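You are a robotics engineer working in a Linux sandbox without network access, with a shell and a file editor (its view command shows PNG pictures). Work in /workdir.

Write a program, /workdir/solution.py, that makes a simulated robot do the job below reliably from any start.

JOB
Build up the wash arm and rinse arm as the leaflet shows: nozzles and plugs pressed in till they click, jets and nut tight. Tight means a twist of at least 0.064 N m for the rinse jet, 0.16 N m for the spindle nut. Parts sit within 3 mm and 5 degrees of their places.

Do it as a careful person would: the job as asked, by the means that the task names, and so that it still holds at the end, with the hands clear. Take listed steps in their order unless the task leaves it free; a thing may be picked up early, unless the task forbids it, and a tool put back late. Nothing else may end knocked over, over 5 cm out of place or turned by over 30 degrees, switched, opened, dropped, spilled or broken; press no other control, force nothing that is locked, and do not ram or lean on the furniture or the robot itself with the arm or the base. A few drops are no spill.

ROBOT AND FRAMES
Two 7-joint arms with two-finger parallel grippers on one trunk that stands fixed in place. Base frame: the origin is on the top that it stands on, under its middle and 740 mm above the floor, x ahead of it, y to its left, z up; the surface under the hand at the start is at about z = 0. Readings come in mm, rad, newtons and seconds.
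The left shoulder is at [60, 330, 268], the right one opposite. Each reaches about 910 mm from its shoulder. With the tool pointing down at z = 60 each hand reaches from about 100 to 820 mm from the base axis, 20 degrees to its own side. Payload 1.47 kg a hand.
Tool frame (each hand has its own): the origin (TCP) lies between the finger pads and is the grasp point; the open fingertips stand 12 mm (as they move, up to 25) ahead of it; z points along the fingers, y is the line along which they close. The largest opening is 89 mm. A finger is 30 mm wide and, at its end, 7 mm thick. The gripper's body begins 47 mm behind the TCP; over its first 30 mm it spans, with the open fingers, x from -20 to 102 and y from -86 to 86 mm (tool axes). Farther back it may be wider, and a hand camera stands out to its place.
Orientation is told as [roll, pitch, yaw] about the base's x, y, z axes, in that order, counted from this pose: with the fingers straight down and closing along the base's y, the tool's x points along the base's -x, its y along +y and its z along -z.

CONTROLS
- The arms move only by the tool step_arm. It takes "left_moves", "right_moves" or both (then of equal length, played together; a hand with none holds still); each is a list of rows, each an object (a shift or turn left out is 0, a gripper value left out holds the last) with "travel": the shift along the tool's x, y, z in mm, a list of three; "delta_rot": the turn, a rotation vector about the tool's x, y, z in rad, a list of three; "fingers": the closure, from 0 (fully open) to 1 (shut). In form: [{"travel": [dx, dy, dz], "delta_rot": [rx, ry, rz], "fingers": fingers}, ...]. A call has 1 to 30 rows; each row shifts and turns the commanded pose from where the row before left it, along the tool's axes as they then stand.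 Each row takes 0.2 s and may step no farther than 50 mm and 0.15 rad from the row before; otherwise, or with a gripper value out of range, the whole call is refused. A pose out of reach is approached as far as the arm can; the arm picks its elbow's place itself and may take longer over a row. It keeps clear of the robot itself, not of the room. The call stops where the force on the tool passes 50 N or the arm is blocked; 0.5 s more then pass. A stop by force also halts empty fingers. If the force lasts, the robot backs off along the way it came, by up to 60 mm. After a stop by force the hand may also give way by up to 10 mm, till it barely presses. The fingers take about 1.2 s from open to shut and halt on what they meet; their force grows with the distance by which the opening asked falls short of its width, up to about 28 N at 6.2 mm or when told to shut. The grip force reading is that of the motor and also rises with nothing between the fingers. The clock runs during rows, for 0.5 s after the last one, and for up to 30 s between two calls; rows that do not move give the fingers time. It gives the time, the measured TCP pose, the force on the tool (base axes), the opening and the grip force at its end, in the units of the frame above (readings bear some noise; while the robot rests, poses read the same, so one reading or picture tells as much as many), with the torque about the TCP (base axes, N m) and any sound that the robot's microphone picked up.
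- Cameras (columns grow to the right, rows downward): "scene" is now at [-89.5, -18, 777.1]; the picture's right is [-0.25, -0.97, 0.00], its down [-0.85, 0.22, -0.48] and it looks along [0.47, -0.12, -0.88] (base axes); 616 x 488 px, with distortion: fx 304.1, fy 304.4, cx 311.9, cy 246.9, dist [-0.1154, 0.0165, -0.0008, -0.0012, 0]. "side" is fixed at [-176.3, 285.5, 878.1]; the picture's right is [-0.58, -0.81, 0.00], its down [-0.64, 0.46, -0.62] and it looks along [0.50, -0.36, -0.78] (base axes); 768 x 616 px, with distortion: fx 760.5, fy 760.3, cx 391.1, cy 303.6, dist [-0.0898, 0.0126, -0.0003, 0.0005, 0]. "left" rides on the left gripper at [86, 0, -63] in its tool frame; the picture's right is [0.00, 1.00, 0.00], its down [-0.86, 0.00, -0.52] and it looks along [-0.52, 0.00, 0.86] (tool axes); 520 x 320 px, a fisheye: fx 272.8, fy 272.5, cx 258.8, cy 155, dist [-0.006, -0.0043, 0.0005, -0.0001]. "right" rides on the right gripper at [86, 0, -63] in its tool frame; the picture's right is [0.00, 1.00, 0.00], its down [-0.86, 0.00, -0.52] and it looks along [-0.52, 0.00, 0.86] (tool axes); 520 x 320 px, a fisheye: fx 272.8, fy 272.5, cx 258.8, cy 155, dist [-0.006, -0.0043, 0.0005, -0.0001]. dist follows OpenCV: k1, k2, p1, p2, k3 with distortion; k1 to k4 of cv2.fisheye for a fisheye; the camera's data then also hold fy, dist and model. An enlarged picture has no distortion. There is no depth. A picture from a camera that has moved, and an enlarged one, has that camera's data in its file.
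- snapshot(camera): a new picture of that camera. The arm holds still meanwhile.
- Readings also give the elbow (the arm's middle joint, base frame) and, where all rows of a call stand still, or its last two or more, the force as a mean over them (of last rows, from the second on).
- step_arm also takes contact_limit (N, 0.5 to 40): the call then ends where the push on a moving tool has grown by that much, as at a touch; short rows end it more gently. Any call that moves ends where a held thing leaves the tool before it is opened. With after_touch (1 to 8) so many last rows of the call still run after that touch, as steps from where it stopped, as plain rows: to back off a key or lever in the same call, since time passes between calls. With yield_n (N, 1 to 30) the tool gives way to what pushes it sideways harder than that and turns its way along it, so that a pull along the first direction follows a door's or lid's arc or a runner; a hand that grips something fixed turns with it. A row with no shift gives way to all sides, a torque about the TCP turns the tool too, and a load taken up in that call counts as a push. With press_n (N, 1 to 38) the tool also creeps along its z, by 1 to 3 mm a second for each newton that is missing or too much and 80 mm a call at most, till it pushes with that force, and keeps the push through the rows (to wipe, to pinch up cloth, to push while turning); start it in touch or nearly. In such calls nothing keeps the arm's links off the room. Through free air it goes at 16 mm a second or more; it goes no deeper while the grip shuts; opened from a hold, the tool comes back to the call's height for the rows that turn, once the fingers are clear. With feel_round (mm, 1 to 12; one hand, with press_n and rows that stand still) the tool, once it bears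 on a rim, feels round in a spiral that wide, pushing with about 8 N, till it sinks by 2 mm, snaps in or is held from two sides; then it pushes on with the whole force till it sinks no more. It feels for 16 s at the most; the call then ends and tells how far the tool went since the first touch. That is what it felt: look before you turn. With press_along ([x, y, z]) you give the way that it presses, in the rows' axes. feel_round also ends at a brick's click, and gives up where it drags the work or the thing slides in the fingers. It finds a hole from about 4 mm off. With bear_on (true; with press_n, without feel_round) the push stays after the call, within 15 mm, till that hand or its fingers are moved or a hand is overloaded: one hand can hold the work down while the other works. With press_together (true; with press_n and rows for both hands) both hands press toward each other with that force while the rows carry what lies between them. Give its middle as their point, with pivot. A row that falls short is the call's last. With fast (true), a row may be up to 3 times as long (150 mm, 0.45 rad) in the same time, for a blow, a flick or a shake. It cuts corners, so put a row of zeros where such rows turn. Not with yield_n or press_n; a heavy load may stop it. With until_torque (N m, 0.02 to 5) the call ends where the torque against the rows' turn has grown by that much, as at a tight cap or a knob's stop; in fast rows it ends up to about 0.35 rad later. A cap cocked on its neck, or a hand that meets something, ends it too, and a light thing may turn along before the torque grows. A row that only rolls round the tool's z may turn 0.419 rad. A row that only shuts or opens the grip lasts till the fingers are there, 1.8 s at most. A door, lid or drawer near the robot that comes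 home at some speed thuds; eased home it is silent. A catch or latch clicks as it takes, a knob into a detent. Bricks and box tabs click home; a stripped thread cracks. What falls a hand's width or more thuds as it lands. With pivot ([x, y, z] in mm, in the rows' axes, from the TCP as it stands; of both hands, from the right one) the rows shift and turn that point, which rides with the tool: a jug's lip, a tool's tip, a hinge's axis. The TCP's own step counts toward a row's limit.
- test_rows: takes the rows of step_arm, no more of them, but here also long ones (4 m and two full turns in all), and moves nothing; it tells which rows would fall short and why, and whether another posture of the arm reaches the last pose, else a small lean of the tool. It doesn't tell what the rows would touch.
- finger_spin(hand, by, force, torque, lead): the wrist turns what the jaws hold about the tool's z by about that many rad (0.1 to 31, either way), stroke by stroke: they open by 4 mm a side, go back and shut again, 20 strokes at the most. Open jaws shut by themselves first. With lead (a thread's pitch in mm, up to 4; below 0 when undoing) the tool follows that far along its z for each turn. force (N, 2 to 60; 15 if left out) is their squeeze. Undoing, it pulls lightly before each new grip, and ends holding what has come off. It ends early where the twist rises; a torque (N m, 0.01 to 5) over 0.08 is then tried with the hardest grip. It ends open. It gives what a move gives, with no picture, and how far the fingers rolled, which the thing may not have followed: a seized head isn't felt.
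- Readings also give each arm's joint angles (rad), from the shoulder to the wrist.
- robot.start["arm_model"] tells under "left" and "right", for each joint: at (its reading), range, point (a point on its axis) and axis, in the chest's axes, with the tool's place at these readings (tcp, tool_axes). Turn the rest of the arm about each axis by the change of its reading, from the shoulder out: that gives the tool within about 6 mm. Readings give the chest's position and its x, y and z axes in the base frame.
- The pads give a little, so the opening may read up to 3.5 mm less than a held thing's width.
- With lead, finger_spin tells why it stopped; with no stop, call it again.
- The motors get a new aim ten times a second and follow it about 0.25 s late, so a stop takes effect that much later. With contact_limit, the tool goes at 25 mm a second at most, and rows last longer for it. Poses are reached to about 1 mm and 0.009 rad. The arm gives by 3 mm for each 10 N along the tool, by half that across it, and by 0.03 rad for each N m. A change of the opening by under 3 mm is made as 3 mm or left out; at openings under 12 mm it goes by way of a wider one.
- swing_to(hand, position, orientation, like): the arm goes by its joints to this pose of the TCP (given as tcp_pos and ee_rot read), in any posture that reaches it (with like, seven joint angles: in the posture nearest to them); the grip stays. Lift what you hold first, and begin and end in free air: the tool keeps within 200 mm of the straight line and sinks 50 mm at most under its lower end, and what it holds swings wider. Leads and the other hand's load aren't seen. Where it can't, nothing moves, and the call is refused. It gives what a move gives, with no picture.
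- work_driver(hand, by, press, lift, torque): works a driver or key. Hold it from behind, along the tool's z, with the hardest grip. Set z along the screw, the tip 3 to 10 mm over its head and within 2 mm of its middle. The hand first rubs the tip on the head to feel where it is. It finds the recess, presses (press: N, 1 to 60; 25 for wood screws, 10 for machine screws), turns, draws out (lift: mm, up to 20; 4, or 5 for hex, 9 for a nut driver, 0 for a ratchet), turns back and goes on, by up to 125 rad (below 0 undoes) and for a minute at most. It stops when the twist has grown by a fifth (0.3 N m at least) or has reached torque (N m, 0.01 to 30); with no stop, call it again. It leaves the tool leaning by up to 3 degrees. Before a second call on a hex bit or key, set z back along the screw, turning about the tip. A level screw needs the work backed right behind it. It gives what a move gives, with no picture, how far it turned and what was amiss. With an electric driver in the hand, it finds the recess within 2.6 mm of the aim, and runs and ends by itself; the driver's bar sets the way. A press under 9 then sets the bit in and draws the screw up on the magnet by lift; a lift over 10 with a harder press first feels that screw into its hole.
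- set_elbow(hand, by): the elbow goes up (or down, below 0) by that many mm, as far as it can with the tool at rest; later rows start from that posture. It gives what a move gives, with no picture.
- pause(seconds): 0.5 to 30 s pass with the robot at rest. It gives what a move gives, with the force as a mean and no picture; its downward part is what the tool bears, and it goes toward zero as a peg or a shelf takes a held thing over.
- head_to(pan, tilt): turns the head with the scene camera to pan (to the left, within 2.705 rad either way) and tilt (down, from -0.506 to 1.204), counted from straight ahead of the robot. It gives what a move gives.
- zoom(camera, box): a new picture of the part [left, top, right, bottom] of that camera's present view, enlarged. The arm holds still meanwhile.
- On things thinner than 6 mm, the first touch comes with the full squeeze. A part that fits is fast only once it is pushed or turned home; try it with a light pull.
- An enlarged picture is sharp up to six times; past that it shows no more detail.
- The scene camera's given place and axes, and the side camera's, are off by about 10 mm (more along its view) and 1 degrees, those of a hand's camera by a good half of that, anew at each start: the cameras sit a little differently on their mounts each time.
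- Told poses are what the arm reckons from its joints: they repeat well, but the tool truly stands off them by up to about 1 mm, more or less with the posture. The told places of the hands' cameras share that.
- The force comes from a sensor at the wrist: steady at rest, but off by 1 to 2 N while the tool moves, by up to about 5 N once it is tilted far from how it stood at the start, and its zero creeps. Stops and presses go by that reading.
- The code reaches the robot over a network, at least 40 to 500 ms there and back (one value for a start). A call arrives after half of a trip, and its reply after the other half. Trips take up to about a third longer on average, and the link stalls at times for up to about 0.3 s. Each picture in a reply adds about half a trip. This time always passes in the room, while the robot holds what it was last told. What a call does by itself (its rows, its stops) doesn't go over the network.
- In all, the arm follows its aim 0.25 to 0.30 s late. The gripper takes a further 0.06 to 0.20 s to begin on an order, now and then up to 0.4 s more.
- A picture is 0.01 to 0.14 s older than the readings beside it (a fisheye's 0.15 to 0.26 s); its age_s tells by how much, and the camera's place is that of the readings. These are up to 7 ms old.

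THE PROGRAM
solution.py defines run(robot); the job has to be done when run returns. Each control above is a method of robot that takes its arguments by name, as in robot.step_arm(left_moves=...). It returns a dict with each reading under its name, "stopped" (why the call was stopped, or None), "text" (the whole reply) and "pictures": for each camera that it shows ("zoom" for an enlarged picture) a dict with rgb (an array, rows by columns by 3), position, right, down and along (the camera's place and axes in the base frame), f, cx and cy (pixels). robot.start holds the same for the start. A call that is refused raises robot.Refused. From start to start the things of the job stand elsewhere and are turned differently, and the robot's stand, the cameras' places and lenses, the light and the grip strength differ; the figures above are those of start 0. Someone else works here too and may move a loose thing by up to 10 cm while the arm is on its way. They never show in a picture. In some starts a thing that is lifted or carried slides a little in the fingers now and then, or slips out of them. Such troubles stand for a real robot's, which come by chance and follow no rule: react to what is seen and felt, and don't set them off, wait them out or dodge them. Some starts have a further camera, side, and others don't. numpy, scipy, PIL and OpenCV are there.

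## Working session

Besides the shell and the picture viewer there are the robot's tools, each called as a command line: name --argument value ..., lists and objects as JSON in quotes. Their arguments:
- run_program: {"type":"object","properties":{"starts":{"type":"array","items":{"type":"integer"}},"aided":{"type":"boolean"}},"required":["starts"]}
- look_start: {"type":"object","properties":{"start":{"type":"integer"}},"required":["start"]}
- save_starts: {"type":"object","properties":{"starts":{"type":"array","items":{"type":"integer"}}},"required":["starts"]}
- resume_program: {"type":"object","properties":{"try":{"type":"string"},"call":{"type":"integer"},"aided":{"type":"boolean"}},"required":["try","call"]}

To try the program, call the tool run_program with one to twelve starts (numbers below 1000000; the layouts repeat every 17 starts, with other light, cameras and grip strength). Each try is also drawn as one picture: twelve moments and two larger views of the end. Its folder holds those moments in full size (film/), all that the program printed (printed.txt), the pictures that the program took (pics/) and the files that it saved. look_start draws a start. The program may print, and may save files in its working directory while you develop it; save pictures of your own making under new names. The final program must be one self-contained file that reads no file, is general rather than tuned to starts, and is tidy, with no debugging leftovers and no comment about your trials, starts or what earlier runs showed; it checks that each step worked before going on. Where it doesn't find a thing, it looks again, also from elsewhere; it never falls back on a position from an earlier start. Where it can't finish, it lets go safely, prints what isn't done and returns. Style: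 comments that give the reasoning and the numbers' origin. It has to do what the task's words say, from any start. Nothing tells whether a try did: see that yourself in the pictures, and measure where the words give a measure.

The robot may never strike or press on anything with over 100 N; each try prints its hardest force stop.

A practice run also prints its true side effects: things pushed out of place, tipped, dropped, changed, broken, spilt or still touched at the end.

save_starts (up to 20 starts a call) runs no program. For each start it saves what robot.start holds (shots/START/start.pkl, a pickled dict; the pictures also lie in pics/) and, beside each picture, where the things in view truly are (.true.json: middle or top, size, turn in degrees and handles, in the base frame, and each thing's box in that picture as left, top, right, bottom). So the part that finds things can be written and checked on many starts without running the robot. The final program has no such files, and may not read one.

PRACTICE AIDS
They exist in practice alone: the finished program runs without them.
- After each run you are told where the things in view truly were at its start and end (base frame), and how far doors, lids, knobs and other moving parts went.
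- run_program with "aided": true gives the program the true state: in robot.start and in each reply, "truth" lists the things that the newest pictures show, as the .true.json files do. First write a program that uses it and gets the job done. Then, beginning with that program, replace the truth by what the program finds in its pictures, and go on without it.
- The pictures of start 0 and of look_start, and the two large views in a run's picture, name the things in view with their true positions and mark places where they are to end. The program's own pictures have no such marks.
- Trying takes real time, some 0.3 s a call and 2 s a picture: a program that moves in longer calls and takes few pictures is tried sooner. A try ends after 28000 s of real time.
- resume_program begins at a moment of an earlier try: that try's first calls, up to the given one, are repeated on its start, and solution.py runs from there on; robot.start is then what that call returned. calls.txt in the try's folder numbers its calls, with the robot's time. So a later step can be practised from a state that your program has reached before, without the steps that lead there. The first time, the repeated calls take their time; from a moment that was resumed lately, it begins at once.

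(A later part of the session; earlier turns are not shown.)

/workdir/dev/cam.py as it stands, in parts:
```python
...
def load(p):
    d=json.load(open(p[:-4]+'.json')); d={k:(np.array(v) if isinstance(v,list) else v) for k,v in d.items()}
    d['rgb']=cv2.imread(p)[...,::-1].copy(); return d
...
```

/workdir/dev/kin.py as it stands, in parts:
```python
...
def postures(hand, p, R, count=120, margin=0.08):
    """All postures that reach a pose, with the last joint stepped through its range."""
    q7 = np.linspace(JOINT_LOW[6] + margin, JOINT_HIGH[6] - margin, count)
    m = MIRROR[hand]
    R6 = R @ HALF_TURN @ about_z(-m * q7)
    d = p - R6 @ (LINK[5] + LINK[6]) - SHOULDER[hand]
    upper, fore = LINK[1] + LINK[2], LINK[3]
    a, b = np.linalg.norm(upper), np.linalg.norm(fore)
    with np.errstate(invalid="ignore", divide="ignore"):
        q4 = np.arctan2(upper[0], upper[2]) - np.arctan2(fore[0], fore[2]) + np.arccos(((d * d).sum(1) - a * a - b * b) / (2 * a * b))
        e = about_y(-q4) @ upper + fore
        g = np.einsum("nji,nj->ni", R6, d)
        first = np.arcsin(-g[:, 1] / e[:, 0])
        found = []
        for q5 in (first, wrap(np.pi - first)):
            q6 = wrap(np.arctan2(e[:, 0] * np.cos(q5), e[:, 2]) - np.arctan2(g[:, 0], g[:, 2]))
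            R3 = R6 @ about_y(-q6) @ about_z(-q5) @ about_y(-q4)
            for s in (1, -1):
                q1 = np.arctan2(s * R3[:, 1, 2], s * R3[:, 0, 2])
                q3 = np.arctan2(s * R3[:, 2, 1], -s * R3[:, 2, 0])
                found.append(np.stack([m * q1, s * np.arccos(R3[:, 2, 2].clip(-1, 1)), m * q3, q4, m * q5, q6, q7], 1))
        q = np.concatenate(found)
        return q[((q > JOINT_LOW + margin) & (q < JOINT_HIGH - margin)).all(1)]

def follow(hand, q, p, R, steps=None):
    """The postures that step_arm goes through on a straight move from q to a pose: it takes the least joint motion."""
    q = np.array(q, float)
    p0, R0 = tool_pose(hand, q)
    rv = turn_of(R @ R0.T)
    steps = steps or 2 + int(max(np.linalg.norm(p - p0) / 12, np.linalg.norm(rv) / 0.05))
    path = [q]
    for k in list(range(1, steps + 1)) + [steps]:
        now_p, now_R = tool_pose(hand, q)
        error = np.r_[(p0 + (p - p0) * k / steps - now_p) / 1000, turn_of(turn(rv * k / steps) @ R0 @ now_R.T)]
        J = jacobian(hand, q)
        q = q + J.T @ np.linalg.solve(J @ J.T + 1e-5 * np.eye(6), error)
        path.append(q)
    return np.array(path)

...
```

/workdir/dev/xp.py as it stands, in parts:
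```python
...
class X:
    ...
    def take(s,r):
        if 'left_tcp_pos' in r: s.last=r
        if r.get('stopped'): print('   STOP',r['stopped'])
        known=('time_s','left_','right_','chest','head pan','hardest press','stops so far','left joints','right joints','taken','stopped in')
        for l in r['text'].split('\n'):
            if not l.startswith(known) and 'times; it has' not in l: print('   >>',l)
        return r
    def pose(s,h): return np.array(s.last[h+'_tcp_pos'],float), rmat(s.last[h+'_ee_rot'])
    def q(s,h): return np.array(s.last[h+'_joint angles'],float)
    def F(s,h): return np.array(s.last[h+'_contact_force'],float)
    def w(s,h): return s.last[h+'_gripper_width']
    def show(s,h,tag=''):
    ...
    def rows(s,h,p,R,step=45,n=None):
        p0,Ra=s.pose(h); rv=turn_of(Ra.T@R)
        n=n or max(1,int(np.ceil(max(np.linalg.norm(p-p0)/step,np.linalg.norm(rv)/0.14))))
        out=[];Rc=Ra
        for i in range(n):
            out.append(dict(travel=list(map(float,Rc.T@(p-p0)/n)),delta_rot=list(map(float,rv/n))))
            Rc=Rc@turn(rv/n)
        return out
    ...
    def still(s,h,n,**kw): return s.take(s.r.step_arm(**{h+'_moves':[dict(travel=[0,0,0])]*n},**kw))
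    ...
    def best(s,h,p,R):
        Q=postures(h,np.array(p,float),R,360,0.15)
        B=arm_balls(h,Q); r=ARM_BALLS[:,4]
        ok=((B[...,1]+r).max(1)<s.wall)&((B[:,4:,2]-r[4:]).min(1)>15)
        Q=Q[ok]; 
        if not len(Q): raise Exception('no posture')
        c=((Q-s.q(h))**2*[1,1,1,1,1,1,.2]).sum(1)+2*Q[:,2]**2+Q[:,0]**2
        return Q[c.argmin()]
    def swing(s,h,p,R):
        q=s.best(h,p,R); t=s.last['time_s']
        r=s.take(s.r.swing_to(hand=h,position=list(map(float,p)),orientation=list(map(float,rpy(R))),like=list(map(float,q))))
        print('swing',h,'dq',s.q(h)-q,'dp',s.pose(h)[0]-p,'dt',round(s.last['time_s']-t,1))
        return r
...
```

View /tmp/a.png

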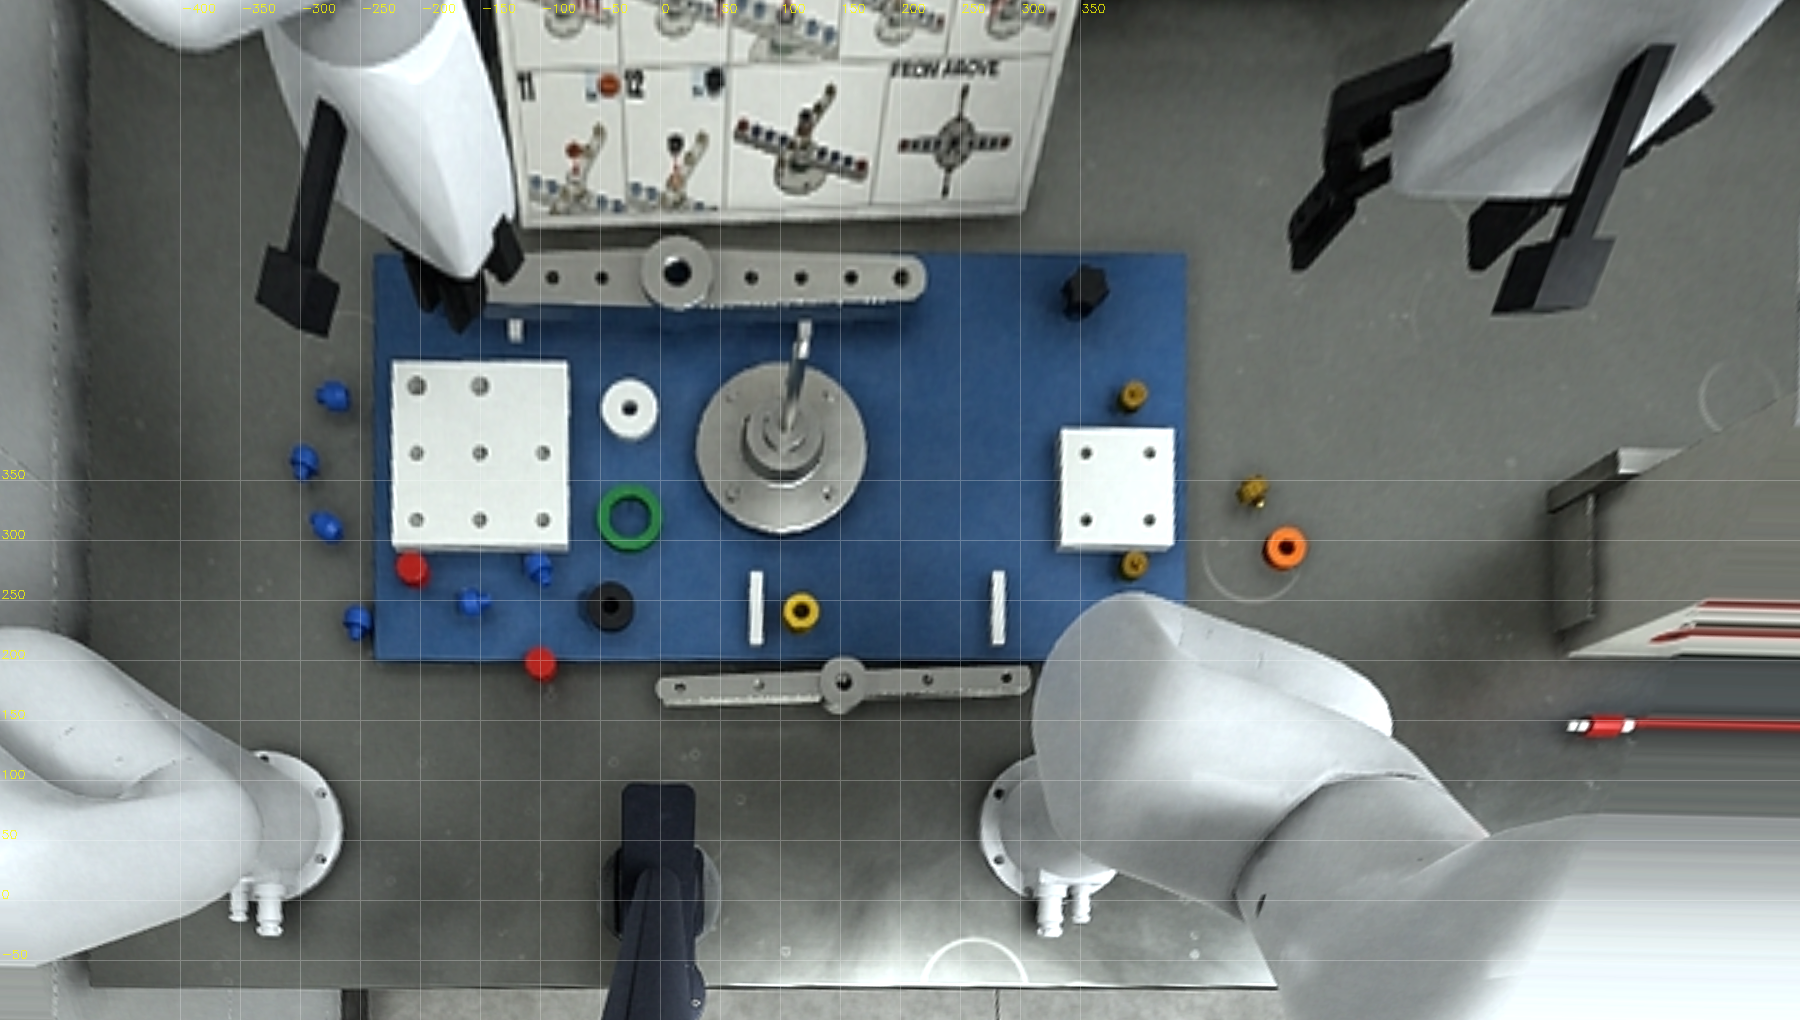

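```bash
cd /workdir
mkdir -p src; cat > src/10_geometry.py <<'E'
import cv2
import numpy as np
from scipy import ndimage
from scipy.optimize import least_squares
from scipy.spatial.transform import Rotation

HANDS = ("left", "right")
OTHER = {"left": "right", "right": "left"}
UP = np.array([0.0, 0.0, 1.0])
TOOL_DOWN = np.diag([-1.0, 1.0, -1.0])


class Trouble(Exception):
    """A step didn't work out; it may be tried again after a fresh look."""


class NoWay(Trouble):
    """No posture or path was found; nothing has moved."""


# ---------------------------------------------------------------- geometry

def norm(v):
    return np.linalg.norm(v, axis=-1)


def unit(v):
    v = np.asarray(v, float)
    return v / np.maximum(norm(v), 1e-12)[..., None]


def level(v):
    return np.array([v[0], v[1], 0.0])


def wrap(angle, period=2 * np.pi):
    return (angle + period / 2) % period - period / 2


def heading(v):
    return np.arctan2(v[1], v[0])


def toward(angle):
    return np.array([np.cos(angle), np.sin(angle), 0.0])


def angle_between(a, b):
    return np.arccos(np.clip(unit(a) @ unit(b), -1, 1))


def turn(vector):
    return cv2.Rodrigues(np.array(vector, float))[0]


def turn_of(matrix):
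    return Rotation.from_matrix(matrix).as_rotvec()


def shortest_turn(a, b):
    """The least rotation that takes direction a to direction b."""
    axis = np.cross(unit(a), unit(b))
    if norm(axis) < 1e-9:
        axis = np.cross(a, np.eye(3)[np.argmin(np.abs(a))])
    return turn(unit(axis) * angle_between(a, b))


def about_z(a):
    c, s = np.cos(a), np.sin(a)
    m = np.zeros(np.shape(a) + (3, 3))
    m[..., 0, 0], m[..., 0, 1], m[..., 1, 0], m[..., 1, 1], m[..., 2, 2] = c, -s, s, c, 1
    return m


def about_y(a):
    c, s = np.cos(a), np.sin(a)
    m = np.zeros(np.shape(a) + (3, 3))
    m[..., 0, 0], m[..., 0, 2], m[..., 2, 0], m[..., 2, 2], m[..., 1, 1] = c, s, -s, c, 1
    return m


def aim(yaw, pitch=0.0, roll=0.0):
    """Tool axes, from degrees. At 0 the fingers point down and the camera looks forward;
    a pitch above 0 swings the fingers forward and the camera down, one below 0 lifts the camera."""
    yaw, pitch, roll = np.radians([yaw, pitch, roll])
    return about_z(yaw) @ about_y(-pitch) @ turn([roll, 0, 0]) @ TOOL_DOWN


class Pose:
    """A place p and axes R (as columns). Calling it takes points from its frame to the outer one."""

    def __init__(self, p, R=None):
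        self.p = np.array(p, float)
        self.R = np.eye(3) if R is None else np.array(R, float)

    def __call__(self, points):
        return np.asarray(points, float) @ self.R.T + self.p

    def __mul__(self, other):
        return Pose(self(other.p), self.R @ other.R)

    def __add__(self, shift):
        return Pose(self.p + shift, self.R)

    def local(self, points):
        return (np.asarray(points, float) - self.p) @ self.R

    def inverse(self):
        return Pose(-self.R.T @ self.p, self.R.T)

    def turned(self, rotation, pivot):
        return Pose(pivot + rotation @ (self.p - pivot), rotation @ self.R)

    x = property(lambda self: self.R[:, 0])
    y = property(lambda self: self.R[:, 1])
    z = property(lambda self: self.R[:, 2])


class Solid:
    """A box, or a cylinder along z, between the corners low and high in the frame of a pose."""

    def __init__(self, low, high, pose=None, cylinder=False):
        low, high = np.array(low, float), np.array(high, float)
        self.pose = (pose or Pose([0, 0, 0])) * Pose((low + high) / 2)
        self.half, self.cylinder = np.abs(high - low) / 2, cylinder

    def moved(self, pose):
        return Solid(-self.half, self.half, pose * self.pose, self.cylinder)

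    def distance(self, points):
        """Signed distance of points from the surface."""
        c = np.abs(self.pose.local(points))
        if self.cylinder:
            d = [np.hypot(c[..., 0], c[..., 1]) - self.half[0], c[..., 2] - self.half[2]]
        else:
            d = [c[..., i] - self.half[i] for i in range(3)]
        return np.sqrt(sum(np.maximum(e, 0) ** 2 for e in d)) + np.minimum(np.maximum.reduce(d), 0)

    def skin(self, spacing):
        """Points all over the surface."""
        grid = np.stack(np.meshgrid(*[np.linspace(-1, 1, 2 + int(2 * h / spacing)) for h in self.half]), -1).reshape(-1, 3)
        grid = grid[np.abs(grid).max(1) > 0.999]
        if self.cylinder:
            grid[:, :2] = unit(grid[:, :2]) * np.abs(grid[:, :2]).max(1, keepdims=True)
        return self.pose(grid * self.half)


def cylinder(radius, low, high, pose=None):
    return Solid([-radius, -radius, low], [radius, radius, high], pose, True)


def gap(points, solids, far=60.0):
    """The least distance between points and solids, or `far` where it is more."""
    points = points.reshape(-1, 3)
    middle = (points.min(0) + points.max(0)) / 2
    size = norm(points - middle).max()
    return min([far] + [s.distance(points).min() for s in solids if s.distance(middle) < size + far])

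E
cat > src/20_arm.py <<'E'

# ---------------------------------------------------------------- the arms' build

# Offsets from joint to joint, and on to the TCP, with all joints at 0: start["arm_model"] folded back
# to that posture. The joints turn about z and y by turns; the left arm mirrors the right one.
SHOULDER = {"left": np.array([60.0, 330.0, 268.0]), "right": np.array([60.0, -330.0, 268.0])}
MIRROR = {"left": -1.0, "right": 1.0}
LINK = np.array([[0, 0, 0], [0, 0, 293], [52.5, 0, 0], [-77.5, 0, 342.5], [0, 0, 0], [-76, 0, 97], [0, 0, 149.8]])
JOINT_LOW = np.array([-3.054, -2.024, -3.054, -0.052, -3.054, -1.658, -3.054])
JOINT_HIGH = np.array([3.054, 2.059, 3.054, 3.159, 3.054, 3.106, 3.054])
HALF_TURN = np.diag([-1.0, -1.0, 1.0])

# Balls that cover the links as the head camera shows them: link, centre from that link's joint, radius.
ARM_BALLS = np.array([
    [0, 0, 0, -240, 62], [0, 0, 0, -180, 55], [0, 0, 0, -120, 52], [0, 0, 0, -60, 52], [0, 0, -35, 0, 54],
    [0, 0, 20, 0, 52], [1, 0, 85, 0, 52], [1, 0, 95, 60, 46], [1, 0, 80, 120, 48], [1, 0, 15, 135, 50],
    [1, 0, 0, 190, 48], [2, 0, 0, -55, 48], [2, 35, 5, -15, 54], [2, 52, -30, 0, 48], [3, 0, -80, 0, 56],
    [3, -40, -82, 40, 48], [3, -75, -65, 80, 46], [3, -77, -5, 80, 48], [3, -77, 0, 135, 46], [3, -77, 0, 185, 46],
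    [4, 0, -5, -115, 46], [4, 0, -55, -85, 36], [4, 0, -65, -40, 34], [4, 0, -55, 0, 42], [5, 0, 0, 0, 46],
    [5, -40, 0, 0, 46], [5, -76, 0, -20, 46], [5, -76, 0, 25, 44], [5, -76, 0, 70, 42]])

FULL_OPENING = 88.7
FINGER_HALF = 15.5      # half a finger's width
CAMERA_AT = np.array([86.0, 0.0, -63.0])
CAMERA_AXES = np.array([[0, -0.856, -0.517], [1, 0, 0], [0, -0.517, 0.856]])


def tip_depth(opening):
    """How far the fingertips stand ahead of the TCP, measured by touching the table."""
    return float(np.interp(opening, [30, 40, 55, 70, 80, 88.7], [25.0, 24.2, 22.1, 19.0, 15.9, 12.2]))


def finger_solids(opening):
    """Pad, back plate and knuckle of each finger in the tool frame, as the other hand's camera shows them."""
    tip, y = tip_depth(opening), opening / 2
    return [Solid([-wide, side * (y + inner), tip - back], [wide, side * (y + outer), tip - front])
            for side in (1, -1)
            for wide, inner, outer, front, back in ((FINGER_HALF, 0, 7, 0, 42), (11, 7, 12, 5, 42), (15, 0, 26, 40, 75),
                                                    (8, 26, 43, 48, 100))]


# The gripper's body, the box on its back, the camera and its bracket.
BODY_SOLIDS = [Solid([-22, -50, -80], [30, 50, -47]), Solid([-30, -50, -115], [34, 50, -80]), cylinder(44, -160, -115),
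               Solid([-58, -22, -122], [-30, 22, -79]), Solid([72, -15, -100], [111, 15, -63]),
               Solid([30, -8, -128], [84, 8, -86])]
BODY_SKIN = np.concatenate([s.skin(8) for s in BODY_SOLIDS])


def hand_solids(opening):
    return finger_solids(opening) + BODY_SOLIDS


def hand_skin(opening):
    fingers = finger_solids(opening)
    return np.concatenate([s.skin(4 if i % 4 < 2 else 7) for i, s in enumerate(fingers)] + [BODY_SKIN])


def hand_balls(opening):
    """A coarse cover of the hand (x, y, z, radius in the tool frame) for moves through free air."""
    tip, y = tip_depth(opening), opening / 2
    balls = [[0, 0, -125, 48], [-42, 0, -100, 30], [92, 0, -81, 27], [55, 0, -107, 22]]
    for side in (1, -1):
        balls += [[3, side * 20, -75, 40], [0, side * (y + 4), tip - 12, 20], [0, side * (y + 10), tip - 42, 24],
                  [0, side * (y + 26), tip - 72, 28]]
    return np.array(balls, float)


def chain(hand, q):
    """The axes of the seven links, and the places of the seven joints and the TCP, for postures q[..., 7]."""
    q = np.asarray(q, float)
    axes, places = [], [np.broadcast_to(SHOULDER[hand], q.shape[:-1] + (3,))]
    for i in range(7):
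        step = about_y(q[..., i]) if i % 2 else about_z(MIRROR[hand] * q[..., i])
        axes.append(axes[-1] @ step if i else step)
        places.append(places[-1] + axes[-1] @ LINK[i])
    return np.stack(axes, -3), np.stack(places, -2)


def tool_pose(hand, q):
    axes, places = chain(hand, q)
    return Pose(places[7], axes[6] @ HALF_TURN)


def jacobian(hand, q):
    axes, places = chain(hand, q)
    a = np.stack([axes[..., i, :, 1] if i % 2 else MIRROR[hand] * axes[..., i, :, 2] for i in range(7)], -2)
    shift = np.cross(a, places[..., 7:, :] - places[..., :7, :]) / 1000
    return np.swapaxes(np.concatenate([shift, a], -1), -1, -2)


def joint_room(q):
    return np.minimum(q - JOINT_LOW, JOINT_HIGH - q).min(-1)


def postures(hand, pose, count=200):
    """The postures that reach a tool pose. With the last joint stepped through its range the wrist's place
    is known; its distance from the shoulder gives the elbow's angle, and the other joints follow."""
    m = MIRROR[hand]
    q7 = np.linspace(JOINT_LOW[6], JOINT_HIGH[6], count)
    R6 = pose.R @ HALF_TURN @ about_z(-m * q7)
    wrist = pose.p - R6 @ (LINK[5] + LINK[6]) - SHOULDER[hand]
    upper, fore = LINK[1] + LINK[2], LINK[3]
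    a, b = norm(upper), norm(fore)
    found = []
    with np.errstate(invalid="ignore", divide="ignore"):
        q4 = (np.arctan2(upper[0], upper[2]) - np.arctan2(fore[0], fore[2])
              + np.arccos((norm(wrist) ** 2 - a * a - b * b) / (2 * a * b)))
        e = about_y(-q4) @ upper + fore
        g = np.einsum("nji,nj->ni", R6, wrist)
        first = np.arcsin(-g[:, 1] / e[:, 0])
        for q5 in (first, wrap(np.pi - first)):
            q6 = wrap(np.arctan2(e[:, 0] * np.cos(q5), e[:, 2]) - np.arctan2(g[:, 0], g[:, 2]))
            R3 = R6 @ about_y(-q6) @ about_z(-q5) @ about_y(-q4)
            for s in (1, -1):
                q1 = np.arctan2(s * R3[:, 1, 2], s * R3[:, 0, 2])
                q3 = np.arctan2(s * R3[:, 2, 1], -s * R3[:, 2, 0])
                q2 = s * np.arccos(R3[:, 2, 2].clip(-1, 1))
                found.append(np.stack([m * q1, q2, m * q3, q4, m * q5, q6, q7], 1))
        q = np.concatenate(found)
        return q[joint_room(q) > 0.12]


def follow(hand, q, goal):
    """The postures that step_arm goes through on a straight move: it takes the least joint motion.
    None where the move would run into a joint's end or out of reach."""
    start = tool_pose(hand, q)
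    shift, twist = goal.p - start.p, turn_of(goal.R @ start.R.T)
    steps = 1 + int(max(norm(shift) / 15, norm(twist) / 0.06))
    path = [np.array(q, float)]
    for share in np.r_[np.arange(1, steps + 1) / steps, 1]:
        now, J = tool_pose(hand, path[-1]), jacobian(hand, path[-1])
        error = np.r_[(start.p + share * shift - now.p) / 1000, turn_of(turn(share * twist) @ start.R @ now.R.T)]
        path.append(path[-1] + J.T @ np.linalg.solve(J @ J.T + 1e-5 * np.eye(6), error))
    path = np.array(path)
    smooth = np.abs(np.diff(path, axis=0)).max() < 0.25 and norm(tool_pose(hand, path[-1]).p - goal.p) < 1
    return path if smooth and joint_room(path).min() > min(0.06, joint_room(path[0]) - 0.005) else None


def arm_balls(hand, q, tool_balls):
    """Centres [..., n, 3] and radii [n] of the balls that cover an arm and what is fixed to its tool."""
    axes, places = chain(hand, q)
    link = ARM_BALLS[:, 0]
    arm = places[..., link, :] + (axes[..., link, :, :] @ (ARM_BALLS[:, 1:4] * [1, MIRROR[hand], 1])[..., None])[..., 0]
    tool = places[..., 7:, :] + tool_balls[:, :3] @ np.swapaxes(axes[..., 6, :, :] @ HALF_TURN, -1, -2)
    return np.concatenate([arm, tool], -2), np.r_[ARM_BALLS[:, 4], tool_balls[:, 3]]

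E
cat > src/30_bench.py <<'E'

# ---------------------------------------------------------------- the bench

MAT_TOP, RACK_TOP = 8.0, 20.0
CLUTTER_TOP = 44.0      # no loose part stands higher than this

# What is fixed, in the frame of the mat (origin on the table under its middle), measured in calibrated pictures.
MAT = Solid([-170, -340, -10], [170, 340, MAT_TOP])
RACKS = {"left": Solid([-80, 176, MAT_TOP], [70, 320, RACK_TOP]), "right": Solid([-80, -322, MAT_TOP], [15, -230, RACK_TOP])}
RESTS = [Solid([x - 31, y - 5, MAT_TOP], [x + 31, y + 5, 16]) for x, y in ((-130, 20), (-130, -180), (122, 218), (122, -18))]
TABLE = Solid([-900, -1500, -100], [900, 900, 0])
SURROUNDINGS = [
    Solid([-1500, 600, -100], [900, 900, 2000]),                                    # the wall on the left
    Solid([420, -1500, -100], [900, 900, 2000]),                                    # the wall ahead
    Solid([0, -225, -5], [200, 225, 315], Pose([188, 0, 0], about_y(0.52))),        # the leaflet on its stand
    Solid([-400, -1500, 0], [300, -630, 400])]                                      # the next work place
MAST = [Solid([-120, -52, 0], [75, 52, 170]), Solid([-220, -55, 0], [30, 55, 760]), Solid([-260, -110, 700], [-20, 110, 950])]

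E
cat > src/40_motion.py <<'E'

# ---------------------------------------------------------------- planning

NO_BALLS = np.zeros((0, 4))
FIRST_MOVING, FIRST_WRIST, FIRST_TOOL = 4, 20, len(ARM_BALLS)     # places in the list of an arm's balls
JOINT_WEIGHT = np.array([1.0, 1.2, 0.8, 1.0, 0.6, 0.6, 0.3])
EASY_POSTURE = np.array([0.3, -0.1, 0.0, 2.0, 0.0, 1.3, 0.0])       # elbow up, hand down in front


class Space:
    """The room that one arm has while the other stands still.

    `solids` are kept clear of by the whole arm. Near the work the hand itself is left out of that
    (`close`), as its true shape is checked against the parts there."""

    def __init__(self, hand, tool_balls, solids, other_balls):
        self.hand, self.tool_balls, self.solids = hand, tool_balls, solids
        self.other, self.other_radii = other_balls

    def clearance(self, q, close=False):
        """The least distance to anything, less the margin that each kind of thing is given."""
        centres, radii = arm_balls(self.hand, q, self.tool_balls)
        moving = slice(FIRST_MOVING, FIRST_TOOL if close else None)
        c, r = centres[..., moving, :], radii[moving]
        least = (c[..., 2] - r).min(-1) - CLUTTER_TOP - 6
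        for solid in self.solids:
            least = np.minimum(least, (solid.distance(c) - r).min(-1) - 15)
        least = np.minimum(least, self.between(c, r, self.other, self.other_radii) - 15)
        if close:       # the hand may come near the other hand, but not near the other arm
            least = np.minimum(least, self.between(centres[..., FIRST_TOOL:, :], radii[FIRST_TOOL:],
                                                   self.other[:FIRST_TOOL], self.other_radii[:FIRST_TOOL]) - 12)
        own = self.between(centres[..., FIRST_WRIST:, :], radii[FIRST_WRIST:], centres[..., :11, :], radii[:11])
        folded = self.between(centres[..., FIRST_TOOL:, :], radii[FIRST_TOOL:], centres[..., 11:21, :], radii[11:21])
        return np.minimum(least, np.minimum(own, folded) - 10)

    @staticmethod
    def between(a, a_radii, b, b_radii):
        squares = (a * a).sum(-1)[..., :, None] + (b * b).sum(-1)[..., None, :] - 2 * a @ np.swapaxes(b, -1, -2)
        return (np.sqrt(np.maximum(squares, 0)) - a_radii[:, None] - b_radii).min((-1, -2))

    def ranked(self, pose, near, close=True):
        """The free postures for a tool pose with their costs, the best first."""
        q = postures(self.hand, pose)
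        q = q[(np.abs(q[:, 0]) < 2.6) & (np.abs(q[:, 2]) < 2.4) & (q[:, 3] > 0.55)]
        if len(q):
            room = self.clearance(q, close)
            q, room = q[room > 0], room[room > 0]
        if not len(q):
            return q, np.zeros(0)
        agility = np.linalg.svd(jacobian(self.hand, q), compute_uv=False)[:, -1]
        cost = (0.5 * norm((q - near) * JOINT_WEIGHT) + 0.5 * norm(((q - EASY_POSTURE) * JOINT_WEIGHT)[:, :6])
                + np.maximum(25 - room, 0) / 15 + 4 * np.maximum(0.45 - joint_room(q), 0) + 25 * np.maximum(0.09 - agility, 0))
        order = np.argsort(cost)
        return q[order], cost[order]

    def line(self, q, poses, close=True):
        """The posture after straight moves through the poses, or None where the arm can't make them."""
        floor = min(0.0, float(self.clearance(q, close)) - 1) - 4
        for pose in poses:
            path = follow(self.hand, q, pose)
            if path is None or self.clearance(path, close).min() < floor:
                return None
            q = path[-1]
        return q

    def entry(self, poses, near, tries=6):
        """A posture in free air at poses[0] from which straight moves lead through the rest, and its cost."""
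        q, cost = self.ranked(poses[-1], near)
        tried = []
        for candidate, price in zip(q, cost):
            if any(np.abs(candidate - t).max() < 0.2 for t in tried):
                continue
            start = self.line(candidate, poses[-2::-1])
            if start is not None and self.clearance(start) > 0:
                return start, price
            tried.append(candidate)
            if len(tried) == tries:
                break
        return None, np.inf

    def free(self, a, b, floor):
        steps = 2 + int(np.abs((b - a) * JOINT_WEIGHT).sum() / 0.035)
        return self.clearance(np.linspace(a, b, steps)).min() >= floor

    def path(self, start, goal, rng):
        """Postures to swing through, each leg straight in the joints (two trees grown at random till they meet)."""
        floor = min(0.0, float(self.clearance(start)) - 2)
        if self.free(start, goal, floor):
            return [goal]
        trees = [([start], [-1]), ([goal], [-1])]
        for count in range(1500):
            grown, met = trees[count % 2], trees[1 - count % 2]
            spread = 0.25 + min(count, 300) / 300
            wish = np.clip(start + rng.random() * (goal - start) + rng.normal(size=7) * spread, JOINT_LOW + 0.15, JOINT_HIGH - 0.15)
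            i = int(norm((np.array(grown[0]) - wish) * JOINT_WEIGHT).argmin())
            step = wish - grown[0][i]
            new = grown[0][i] + step * min(1, rng.uniform(0.15, 0.8) / norm(step * JOINT_WEIGHT))
            if self.clearance(new) < max(floor, -3) or not self.free(grown[0][i], new, floor):
                continue
            grown[0].append(new)
            grown[1].append(i)
            j = int(norm((np.array(met[0]) - new) * JOINT_WEIGHT).argmin())
            if self.free(new, met[0][j], floor):
                legs = self.branch(grown, len(grown[0]) - 1)[::-1] + self.branch(met, j)
                return self.shortened(legs[::-1] if count % 2 else legs, floor)
        return None

    @staticmethod
    def branch(tree, i):
        nodes = []
        while i >= 0:
            nodes.append(tree[0][i])
            i = tree[1][i]
        return nodes

    def shortened(self, legs, floor):
        kept, i = [], 0
        while i < len(legs) - 1:
            i = next(j for j in range(len(legs) - 1, i, -1) if j == i + 1 or self.free(legs[i], legs[j], floor))
            kept.append(legs[i])
        return kept


# ---------------------------------------------------------------- the robot

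class Rig:
    """The robot's controls in the base frame, with every move checked against the room first."""

    def __init__(self, robot):
        self.robot, self.state = robot, robot.start
        self.solids = list(MAST)                            # what the arms keep clear of
        self.load = {hand: NO_BALLS for hand in HANDS}      # balls round what a hand carries, in its tool frame
        self.rng = np.random.default_rng(0)
        self.heard = ""

    def call(self, control, **arguments):
        reply = getattr(self.robot, control)(**arguments)
        if "left_tcp_pos" in reply:
            self.state = reply
        self.heard += reply["text"].lower()
        return reply

    def pose(self, hand):
        return Pose(self.state[hand + "_tcp_pos"], Rotation.from_euler("xyz", self.state[hand + "_ee_rot"]).as_matrix() @ TOOL_DOWN)

    def joints(self, hand):
        return np.array(self.state[hand + "_joint angles"], float)

    def opening(self, hand):
        return self.state[hand + "_gripper_width"]

    def force(self, hand):
        return np.array(self.state[hand + "_contact_force"], float)

    def tool_balls(self, hand, opening=None):
        return np.concatenate([hand_balls(self.opening(hand) if opening is None else opening), self.load[hand]])

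    def space(self, hand, opening=None, other_at=None):
        other = OTHER[hand]
        balls = arm_balls(other, self.joints(other) if other_at is None else other_at, self.tool_balls(other))
        return Space(hand, self.tool_balls(hand, opening), self.solids, balls)

    def rows(self, hand, goal, step=45.0, twist_step=0.14):
        now = self.pose(hand)
        twist = turn_of(now.R.T @ goal.R)
        count = 1 + int(max(norm(goal.p - now.p) / step, norm(twist) / twist_step))
        return [{"travel": (turn(twist * k / count).T @ now.R.T @ (goal.p - now.p) / count).tolist(),
                 "delta_rot": (twist / count).tolist()} for k in range(count)]

    def play(self, hand, rows, **options):
        for first in range(0, len(rows), 30):
            reply = self.call("step_arm", **{hand + "_moves": rows[first:first + 30]}, **options)
            if reply["stopped"]:
                break
        return reply["stopped"]

    def move(self, hand, goal, step=45.0, twist_step=0.14, **options):
        """A straight move. Gives the reason where it was stopped."""
        if self.space(hand).line(self.joints(hand), [goal]) is None:
            raise NoWay(f"the {hand} arm has no room for a straight move")
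        return self.play(hand, self.rows(hand, goal, step, twist_step), **options)

    def shift(self, hand, by, step=45.0, **options):
        return self.move(hand, self.pose(hand) + np.array(by, float), step, **options)

    def settle(self, hand, goal, within=0.25):
        """Friction leaves the tool up to a millimetre off its aim; the readings show that, so it is taken out."""
        for _ in range(3):
            now = self.pose(hand)
            if norm(goal.p - now.p) < within and norm(turn_of(now.R.T @ goal.R)) < 0.004:
                break
            self.play(hand, self.rows(hand, goal) + [{"travel": [0, 0, 0]}])

    def rest(self, hand, rows=2, **options):
        return self.play(hand, [{"travel": [0, 0, 0]}] * rows, **options)

    def fingers(self, hand, opening):
        self.play(hand, [{"fingers": float(np.clip(1 - opening / FULL_OPENING, 0, 1))}])
        return self.opening(hand)

    def swing(self, hand, goal):
        """Goes through free air to a posture."""
        for _ in range(3):
            legs = self.space(hand).path(self.joints(hand), goal, self.rng)
            if legs is None:
                break
            try:
                for leg in legs:
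                    self.swing_leg(hand, leg)
                return
            except self.robot.Refused:
                continue
        raise NoWay(f"the {hand} arm finds no path")

    def swing_leg(self, hand, goal):
        """swing_to goes straight in the joints only while the tool stays near its own straight line
        (200 mm aside, 50 mm under), so a leg that strays farther is halved."""
        start = self.joints(hand)
        if np.abs(goal - start).max() < 0.01:
            return
        track = chain(hand, np.linspace(start, goal, 12))[1][:, 7]
        strays = norm(track - np.linspace(track[0], track[-1], 12)).max() > 160
        if strays or track[:, 2].min() < min(track[0, 2], track[-1, 2]) - 35:
            self.swing_leg(hand, (start + goal) / 2)
            return self.swing_leg(hand, goal)
        pose = tool_pose(hand, goal)
        reply = self.call("swing_to", hand=hand, position=pose.p.tolist(), like=goal.tolist(),
                          orientation=Rotation.from_matrix(pose.R @ TOOL_DOWN).as_euler("xyz").tolist())
        if reply["stopped"]:
            raise Trouble(f"the {hand} arm met something on its way")

    def enter(self, hand, poses):
        """Goes to poses[0], in a posture from which straight moves lead through the other poses."""
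        start, _ = self.space(hand).entry(poses, self.joints(hand))
        if start is None:
            raise NoWay(f"the {hand} arm has no posture for this")
        self.swing(hand, start)

E
cat > dev/xq.py <<'E'

# ---- experiment helpers
import pickle, time
np.set_printoptions(precision=2,suppress=True,linewidth=160)
class XRig(Rig):
    def __init__(s,robot,bench):
        super().__init__(robot); s.log=[]; s.bench=Pose([*bench,0]); s.solids+=[o.moved(s.bench) for o in SURROUNDINGS]
        s.intr={c:robot.start['pictures'][c] for c in robot.start.get('pictures',{})}; s.truth=robot.start.get('truth',[])
    def call(s,control,**a):
        t0=s.state['time_s']; q0={h:s.joints(h) for h in HANDS}
        try: r=super().call(control,**a)
        except s.robot.Refused as e: print('   REFUSED',control,e); raise
        if control=='swing_to' and 0: h=a['hand']; print('swing dq %.2f dt %.1f'%(np.abs(s.joints(h)-q0[h]).max(),s.state['time_s']-t0), np.abs(s.joints(h)-a['like']).max())
        if r.get('stopped'): print('   STOP',r['stopped'][:100])
        known=('time_s','left_','right_','chest','head pan','hardest press','stops so far','left joints','right joints','taken','stopped in')
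        for l in r['text'].split('\n'):
            if not l.startswith(known) and 'times; it has' not in l: print('   >>',l)
        if r.get('truth') and r.get('pictures'): s.truth=r['truth']
        return r
    def show(s,h,tag=''):
        L=s.state; print(tag,h[0],'t',L['time_s'],'p',L[h+'_tcp_pos'],'r',L[h+'_ee_rot'],'F',L[h+'_contact_force'],'T',L[h+'_torque'],'w',s.opening(h),L[h+'_gripper_force'])
    def look(s,c,P,rad,tag=''):
        if c not in s.intr: s.intr[c]=s.robot.snapshot(camera=c)['pictures'][c]
        p=s.intr[c]
        if c in HANDS: T=s.pose(c)*Pose(CAMERA_AT,CAMERA_AXES)
        else: T=Pose(p['position'],np.stack([p['right'],p['down'],p['along']],1))
        v=T.local(P)[None]
        K=np.array([[p['f'],0,p['cx']],[0,p['fy'],p['cy']],[0,0,1]])
        if p['model']=='fisheye': uv=cv2.fisheye.projectPoints(v[None],np.zeros(3),np.zeros(3),K,np.array(p['dist']))[0].ravel()
        else: uv=cv2.projectPoints(v,np.zeros(3),np.zeros(3),K,np.array(p['dist']))[0].ravel()
        a=rad/np.linalg.norm(v)*p['f']; H,W=p['rgb'].shape[:2]
        r=s.call('zoom',camera=c,box=[max(0,int(uv[0]-a)),max(0,int(uv[1]-a)),min(W,int(uv[0]+a)),min(H,int(uv[1]+a))])
        s.log.append(dict(tag=tag,cam=c,pic=r['pictures']['zoom'],poses={h:(s.pose(h).p,s.pose(h).R) for h in HANDS},w={h:s.opening(h) for h in HANDS}))
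    def save(s): pickle.dump(s.log,open('log.pkl','wb'))
    def tell(s,*names):
        print('   truth:','; '.join(f"{t['name']} {t['centre']} y{t['yaw']} t{t['tilt']}" for t in s.truth if any(n in t['name'] for n in names)))
    def at(s,name,k=0): return np.array([t for t in s.truth if t['name']==name][k]['centre'],float)
    def goto(s,h,cands,up=90):
        "cheapest of candidate poses; hover `up` above"
        sp=s.space(h); best=min(((sp.entry([T+UP*up,T],s.joints(h)),T) for T in cands),key=lambda x:x[0][1])
        if best[0][0] is None: raise NoWay('none')
        s.swing(h,best[0][0]); return best[1]
PARK={'left':np.array([0.5,-0.5,0.0,1.6,0,1.6,-2.2]),'right':np.array([0.3,-0.6,0.0,1.7,0,1.6,-2.2])}
E
cat > /tmp/t.py <<'E'
exec(''.join(open(f).read() for f in ['src/10_geometry.py','src/20_arm.py','src/30_bench.py','src/40_motion.py','dev/xq.py']))
class Rb: pass
for s,b in((0,(370,-100)),(5,(370,50))):
    rb=Rb();rb.start=pickle.load(open(f'shots/{s}/start.pkl','rb'))
    x=XRig(rb,b)
    for h in HANDS:
        sp=x.space(h);print(h,sp.clearance(x.joints(h)),sp.clearance(PARK[h]),tool_pose(h,PARK[h]).p)
        t=time.time();print(sp.path(x.joints(h),PARK[h],x.rng),time.time()-t)
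    x.state=dict(x.state);x.state['right_joint angles']=PARK['right']
    sp=x.space('left',40)
    for P in([315,b[1]+125,30],[370,b[1],70],[230,252,35],[166,375,43],[167,302,43],[222,426,35]):
      for pitch in (0,-20,-56):
        t=time.time();c=[sp.entry([Pose(P,aim(y,pitch))+UP*90,Pose(P,aim(y,pitch))],x.joints('left'))[1] for y in range(-180,180,30)]
        print(P,pitch,np.array(c).round(1),round(time.time()-t,2))
E
python3 /tmp/t.py
```

```text
left 8.389104025603046 -16.46370379033999 [367.04 162.26 584.08]
None 1.8882050514221191
right 121.73886269811874 120.75718267369626 [ 367.77 -234.79  573.25]
[array([ 0.3, -0.6,  0. ,  1.7,  0. ,  1.6, -2.2])] 0.0026051998138427734
[315, 25, 30] 0 [1.2 1.2 1.3 1.3 2.4 1.1 0.9 1.  1.  1.  1.1 1.1] 0.13
[315, 25, 30] -20 [1.5 1.4 1.3 1.6 2.1 1.3 0.8 0.9 1.1 1.5 2.7 2.4] 0.12
[315, 25, 30] -56 [inf inf 1.9 2.3 2.4 1.8 1.4 1.2 1.7 2.5 4.2 3.1] 0.12
[370, -100, 70] 0 [1.1 1.2 1.3 1.3 2.  0.9 0.9 0.9 1.  1.  1.  1.1] 0.09
[370, -100, 70] -20 [1.3 1.3 1.4 1.6 2.5 1.3 1.  1.  1.  1.1 1.2 1.3] 0.09
[370, -100, 70] -56 [1.8 1.7 2.  inf inf inf 2.4 1.3 1.2 1.5 1.9 2. ] 0.09
[230, 252, 35] 0 [3.8 3.9 4.  3.7 3.7 5.6 3.9 3.7 3.7 3.7 3.8 3.8] 0.12
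[230, 252, 35] -20 [inf 3.9 2.3 2.3 2.5 2.6 2.4 2.3 2.7 4.2 inf inf] 0.1
[230, 252, 35] -56 [inf inf inf 2.6 2.1 2.2 2.3 2.6 inf inf inf inf] 0.07
[166, 375, 43] 0 [inf inf inf inf inf inf inf inf inf inf inf inf] 0.02
[166, 375, 43] -20 [inf inf inf inf inf inf inf inf inf inf inf inf] 0.05
[166, 375, 43] -56 [inf inf inf inf inf inf 3.2 inf inf inf inf inf] 0.05
[167, 302, 43] 0 [inf inf inf inf inf inf inf inf inf inf inf inf] 0.02
[167, 302, 43] -20 [inf inf inf inf inf inf inf inf inf inf inf inf] 0.04
[167, 302, 43] -56 [inf inf inf inf inf 3.6 3.5 inf inf inf inf inf] 0.07
[222, 426, 35] 0 [inf inf inf inf inf inf inf inf inf inf inf inf] 0.05
[222, 426, 35] -20 [inf inf inf inf inf inf inf inf inf inf inf inf] 0.13
[222, 426, 35] -56 [inf inf inf  3.  3.  2. inf inf inf inf inf inf] 0.09
left 35.01674553275518 103.34536520096279 [367.04 162.26 584.08]
[array([ 0.5, -0.5,  0. ,  1.6,  0. ,  1.6, -2.2])] 0.0025658607482910156
right 98.66275275233207 120.75718267369626 [ 367.77 -234.79  573.25]
[array([ 0.3, -0.6,  0. ,  1.7,  0. ,  1.6, -2.2])] 0.0016257762908935547
[315, 175, 30] 0 [2.  2.  2.1 2.1 2.2 2.3 1.9 1.9 1.9 1.9 1.9 2. ] 0.12
[315, 175, 30] -20 [3.5 2.3 1.8 1.5 2.3 1.9 1.8 1.2 1.6 2.3 3.2 4. ] 0.13
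[315, 175, 30] -56 [inf inf 2.3 1.9 2.1 2.3 2.1 2.  2.  2.9 inf inf] 0.1
[370, 50, 70] 0 [1.2 1.3 1.3 1.4 2.1 2.1 1.1 1.1 1.1 1.1 1.2 1.2] 0.11
[370, 50, 70] -20 [1.5 1.4 1.4 1.4 2.  2.  1.2 1.1 1.2 1.3 1.9 2.1] 0.11
[370, 50, 70] -56 [2.2 1.7 1.7 2.  2.3 2.4 2.2 1.5 1.5 1.8 2.7 2.9] 0.12
[230, 252, 35] 0 [3.4 3.4 3.5 3.5 3.5 inf 3.8 3.6 3.6 3.6 3.4 3.4] 0.12
[230, 252, 35] -20 [inf 4.1 2.5 2.6 2.6 2.4 2.2 2.3 2.3 3.4 inf inf] 0.1
[230, 252, 35] -56 [inf inf inf 2.6 2.1 2.2 2.  1.9 2.5 3.3 inf inf] 0.08
[166, 375, 43] 0 [inf inf inf inf inf inf inf inf inf inf inf inf] 0.02
[166, 375, 43] -20 [inf inf inf inf inf inf inf inf inf inf inf inf] 0.05
[166, 375, 43] -56 [inf inf inf inf inf inf 3.3 2.9 3.2 inf inf inf] 0.07
[167, 302, 43] 0 [inf inf inf inf inf inf inf inf inf inf inf inf] 0.02
[167, 302, 43] -20 [inf inf inf inf inf inf inf inf inf inf inf inf] 0.03
[167, 302, 43] -56 [inf inf inf inf inf 3.3 3.1 inf inf inf inf inf] 0.06
[222, 426, 35] 0 [3.2 3.2 3.2 3.2 3.2 3.2 3.3 inf 3.3 3.4 3.4 3.4] 0.12
[222, 426, 35] -20 [inf inf inf 4.  2.5 2.6 2.4 2.1 2.3 2.8 3.5 3.7] 0.09
[222, 426, 35] -56 [inf inf inf 3.3 2.8 2.  1.8 2.  inf inf inf 4.1] 0.08
```

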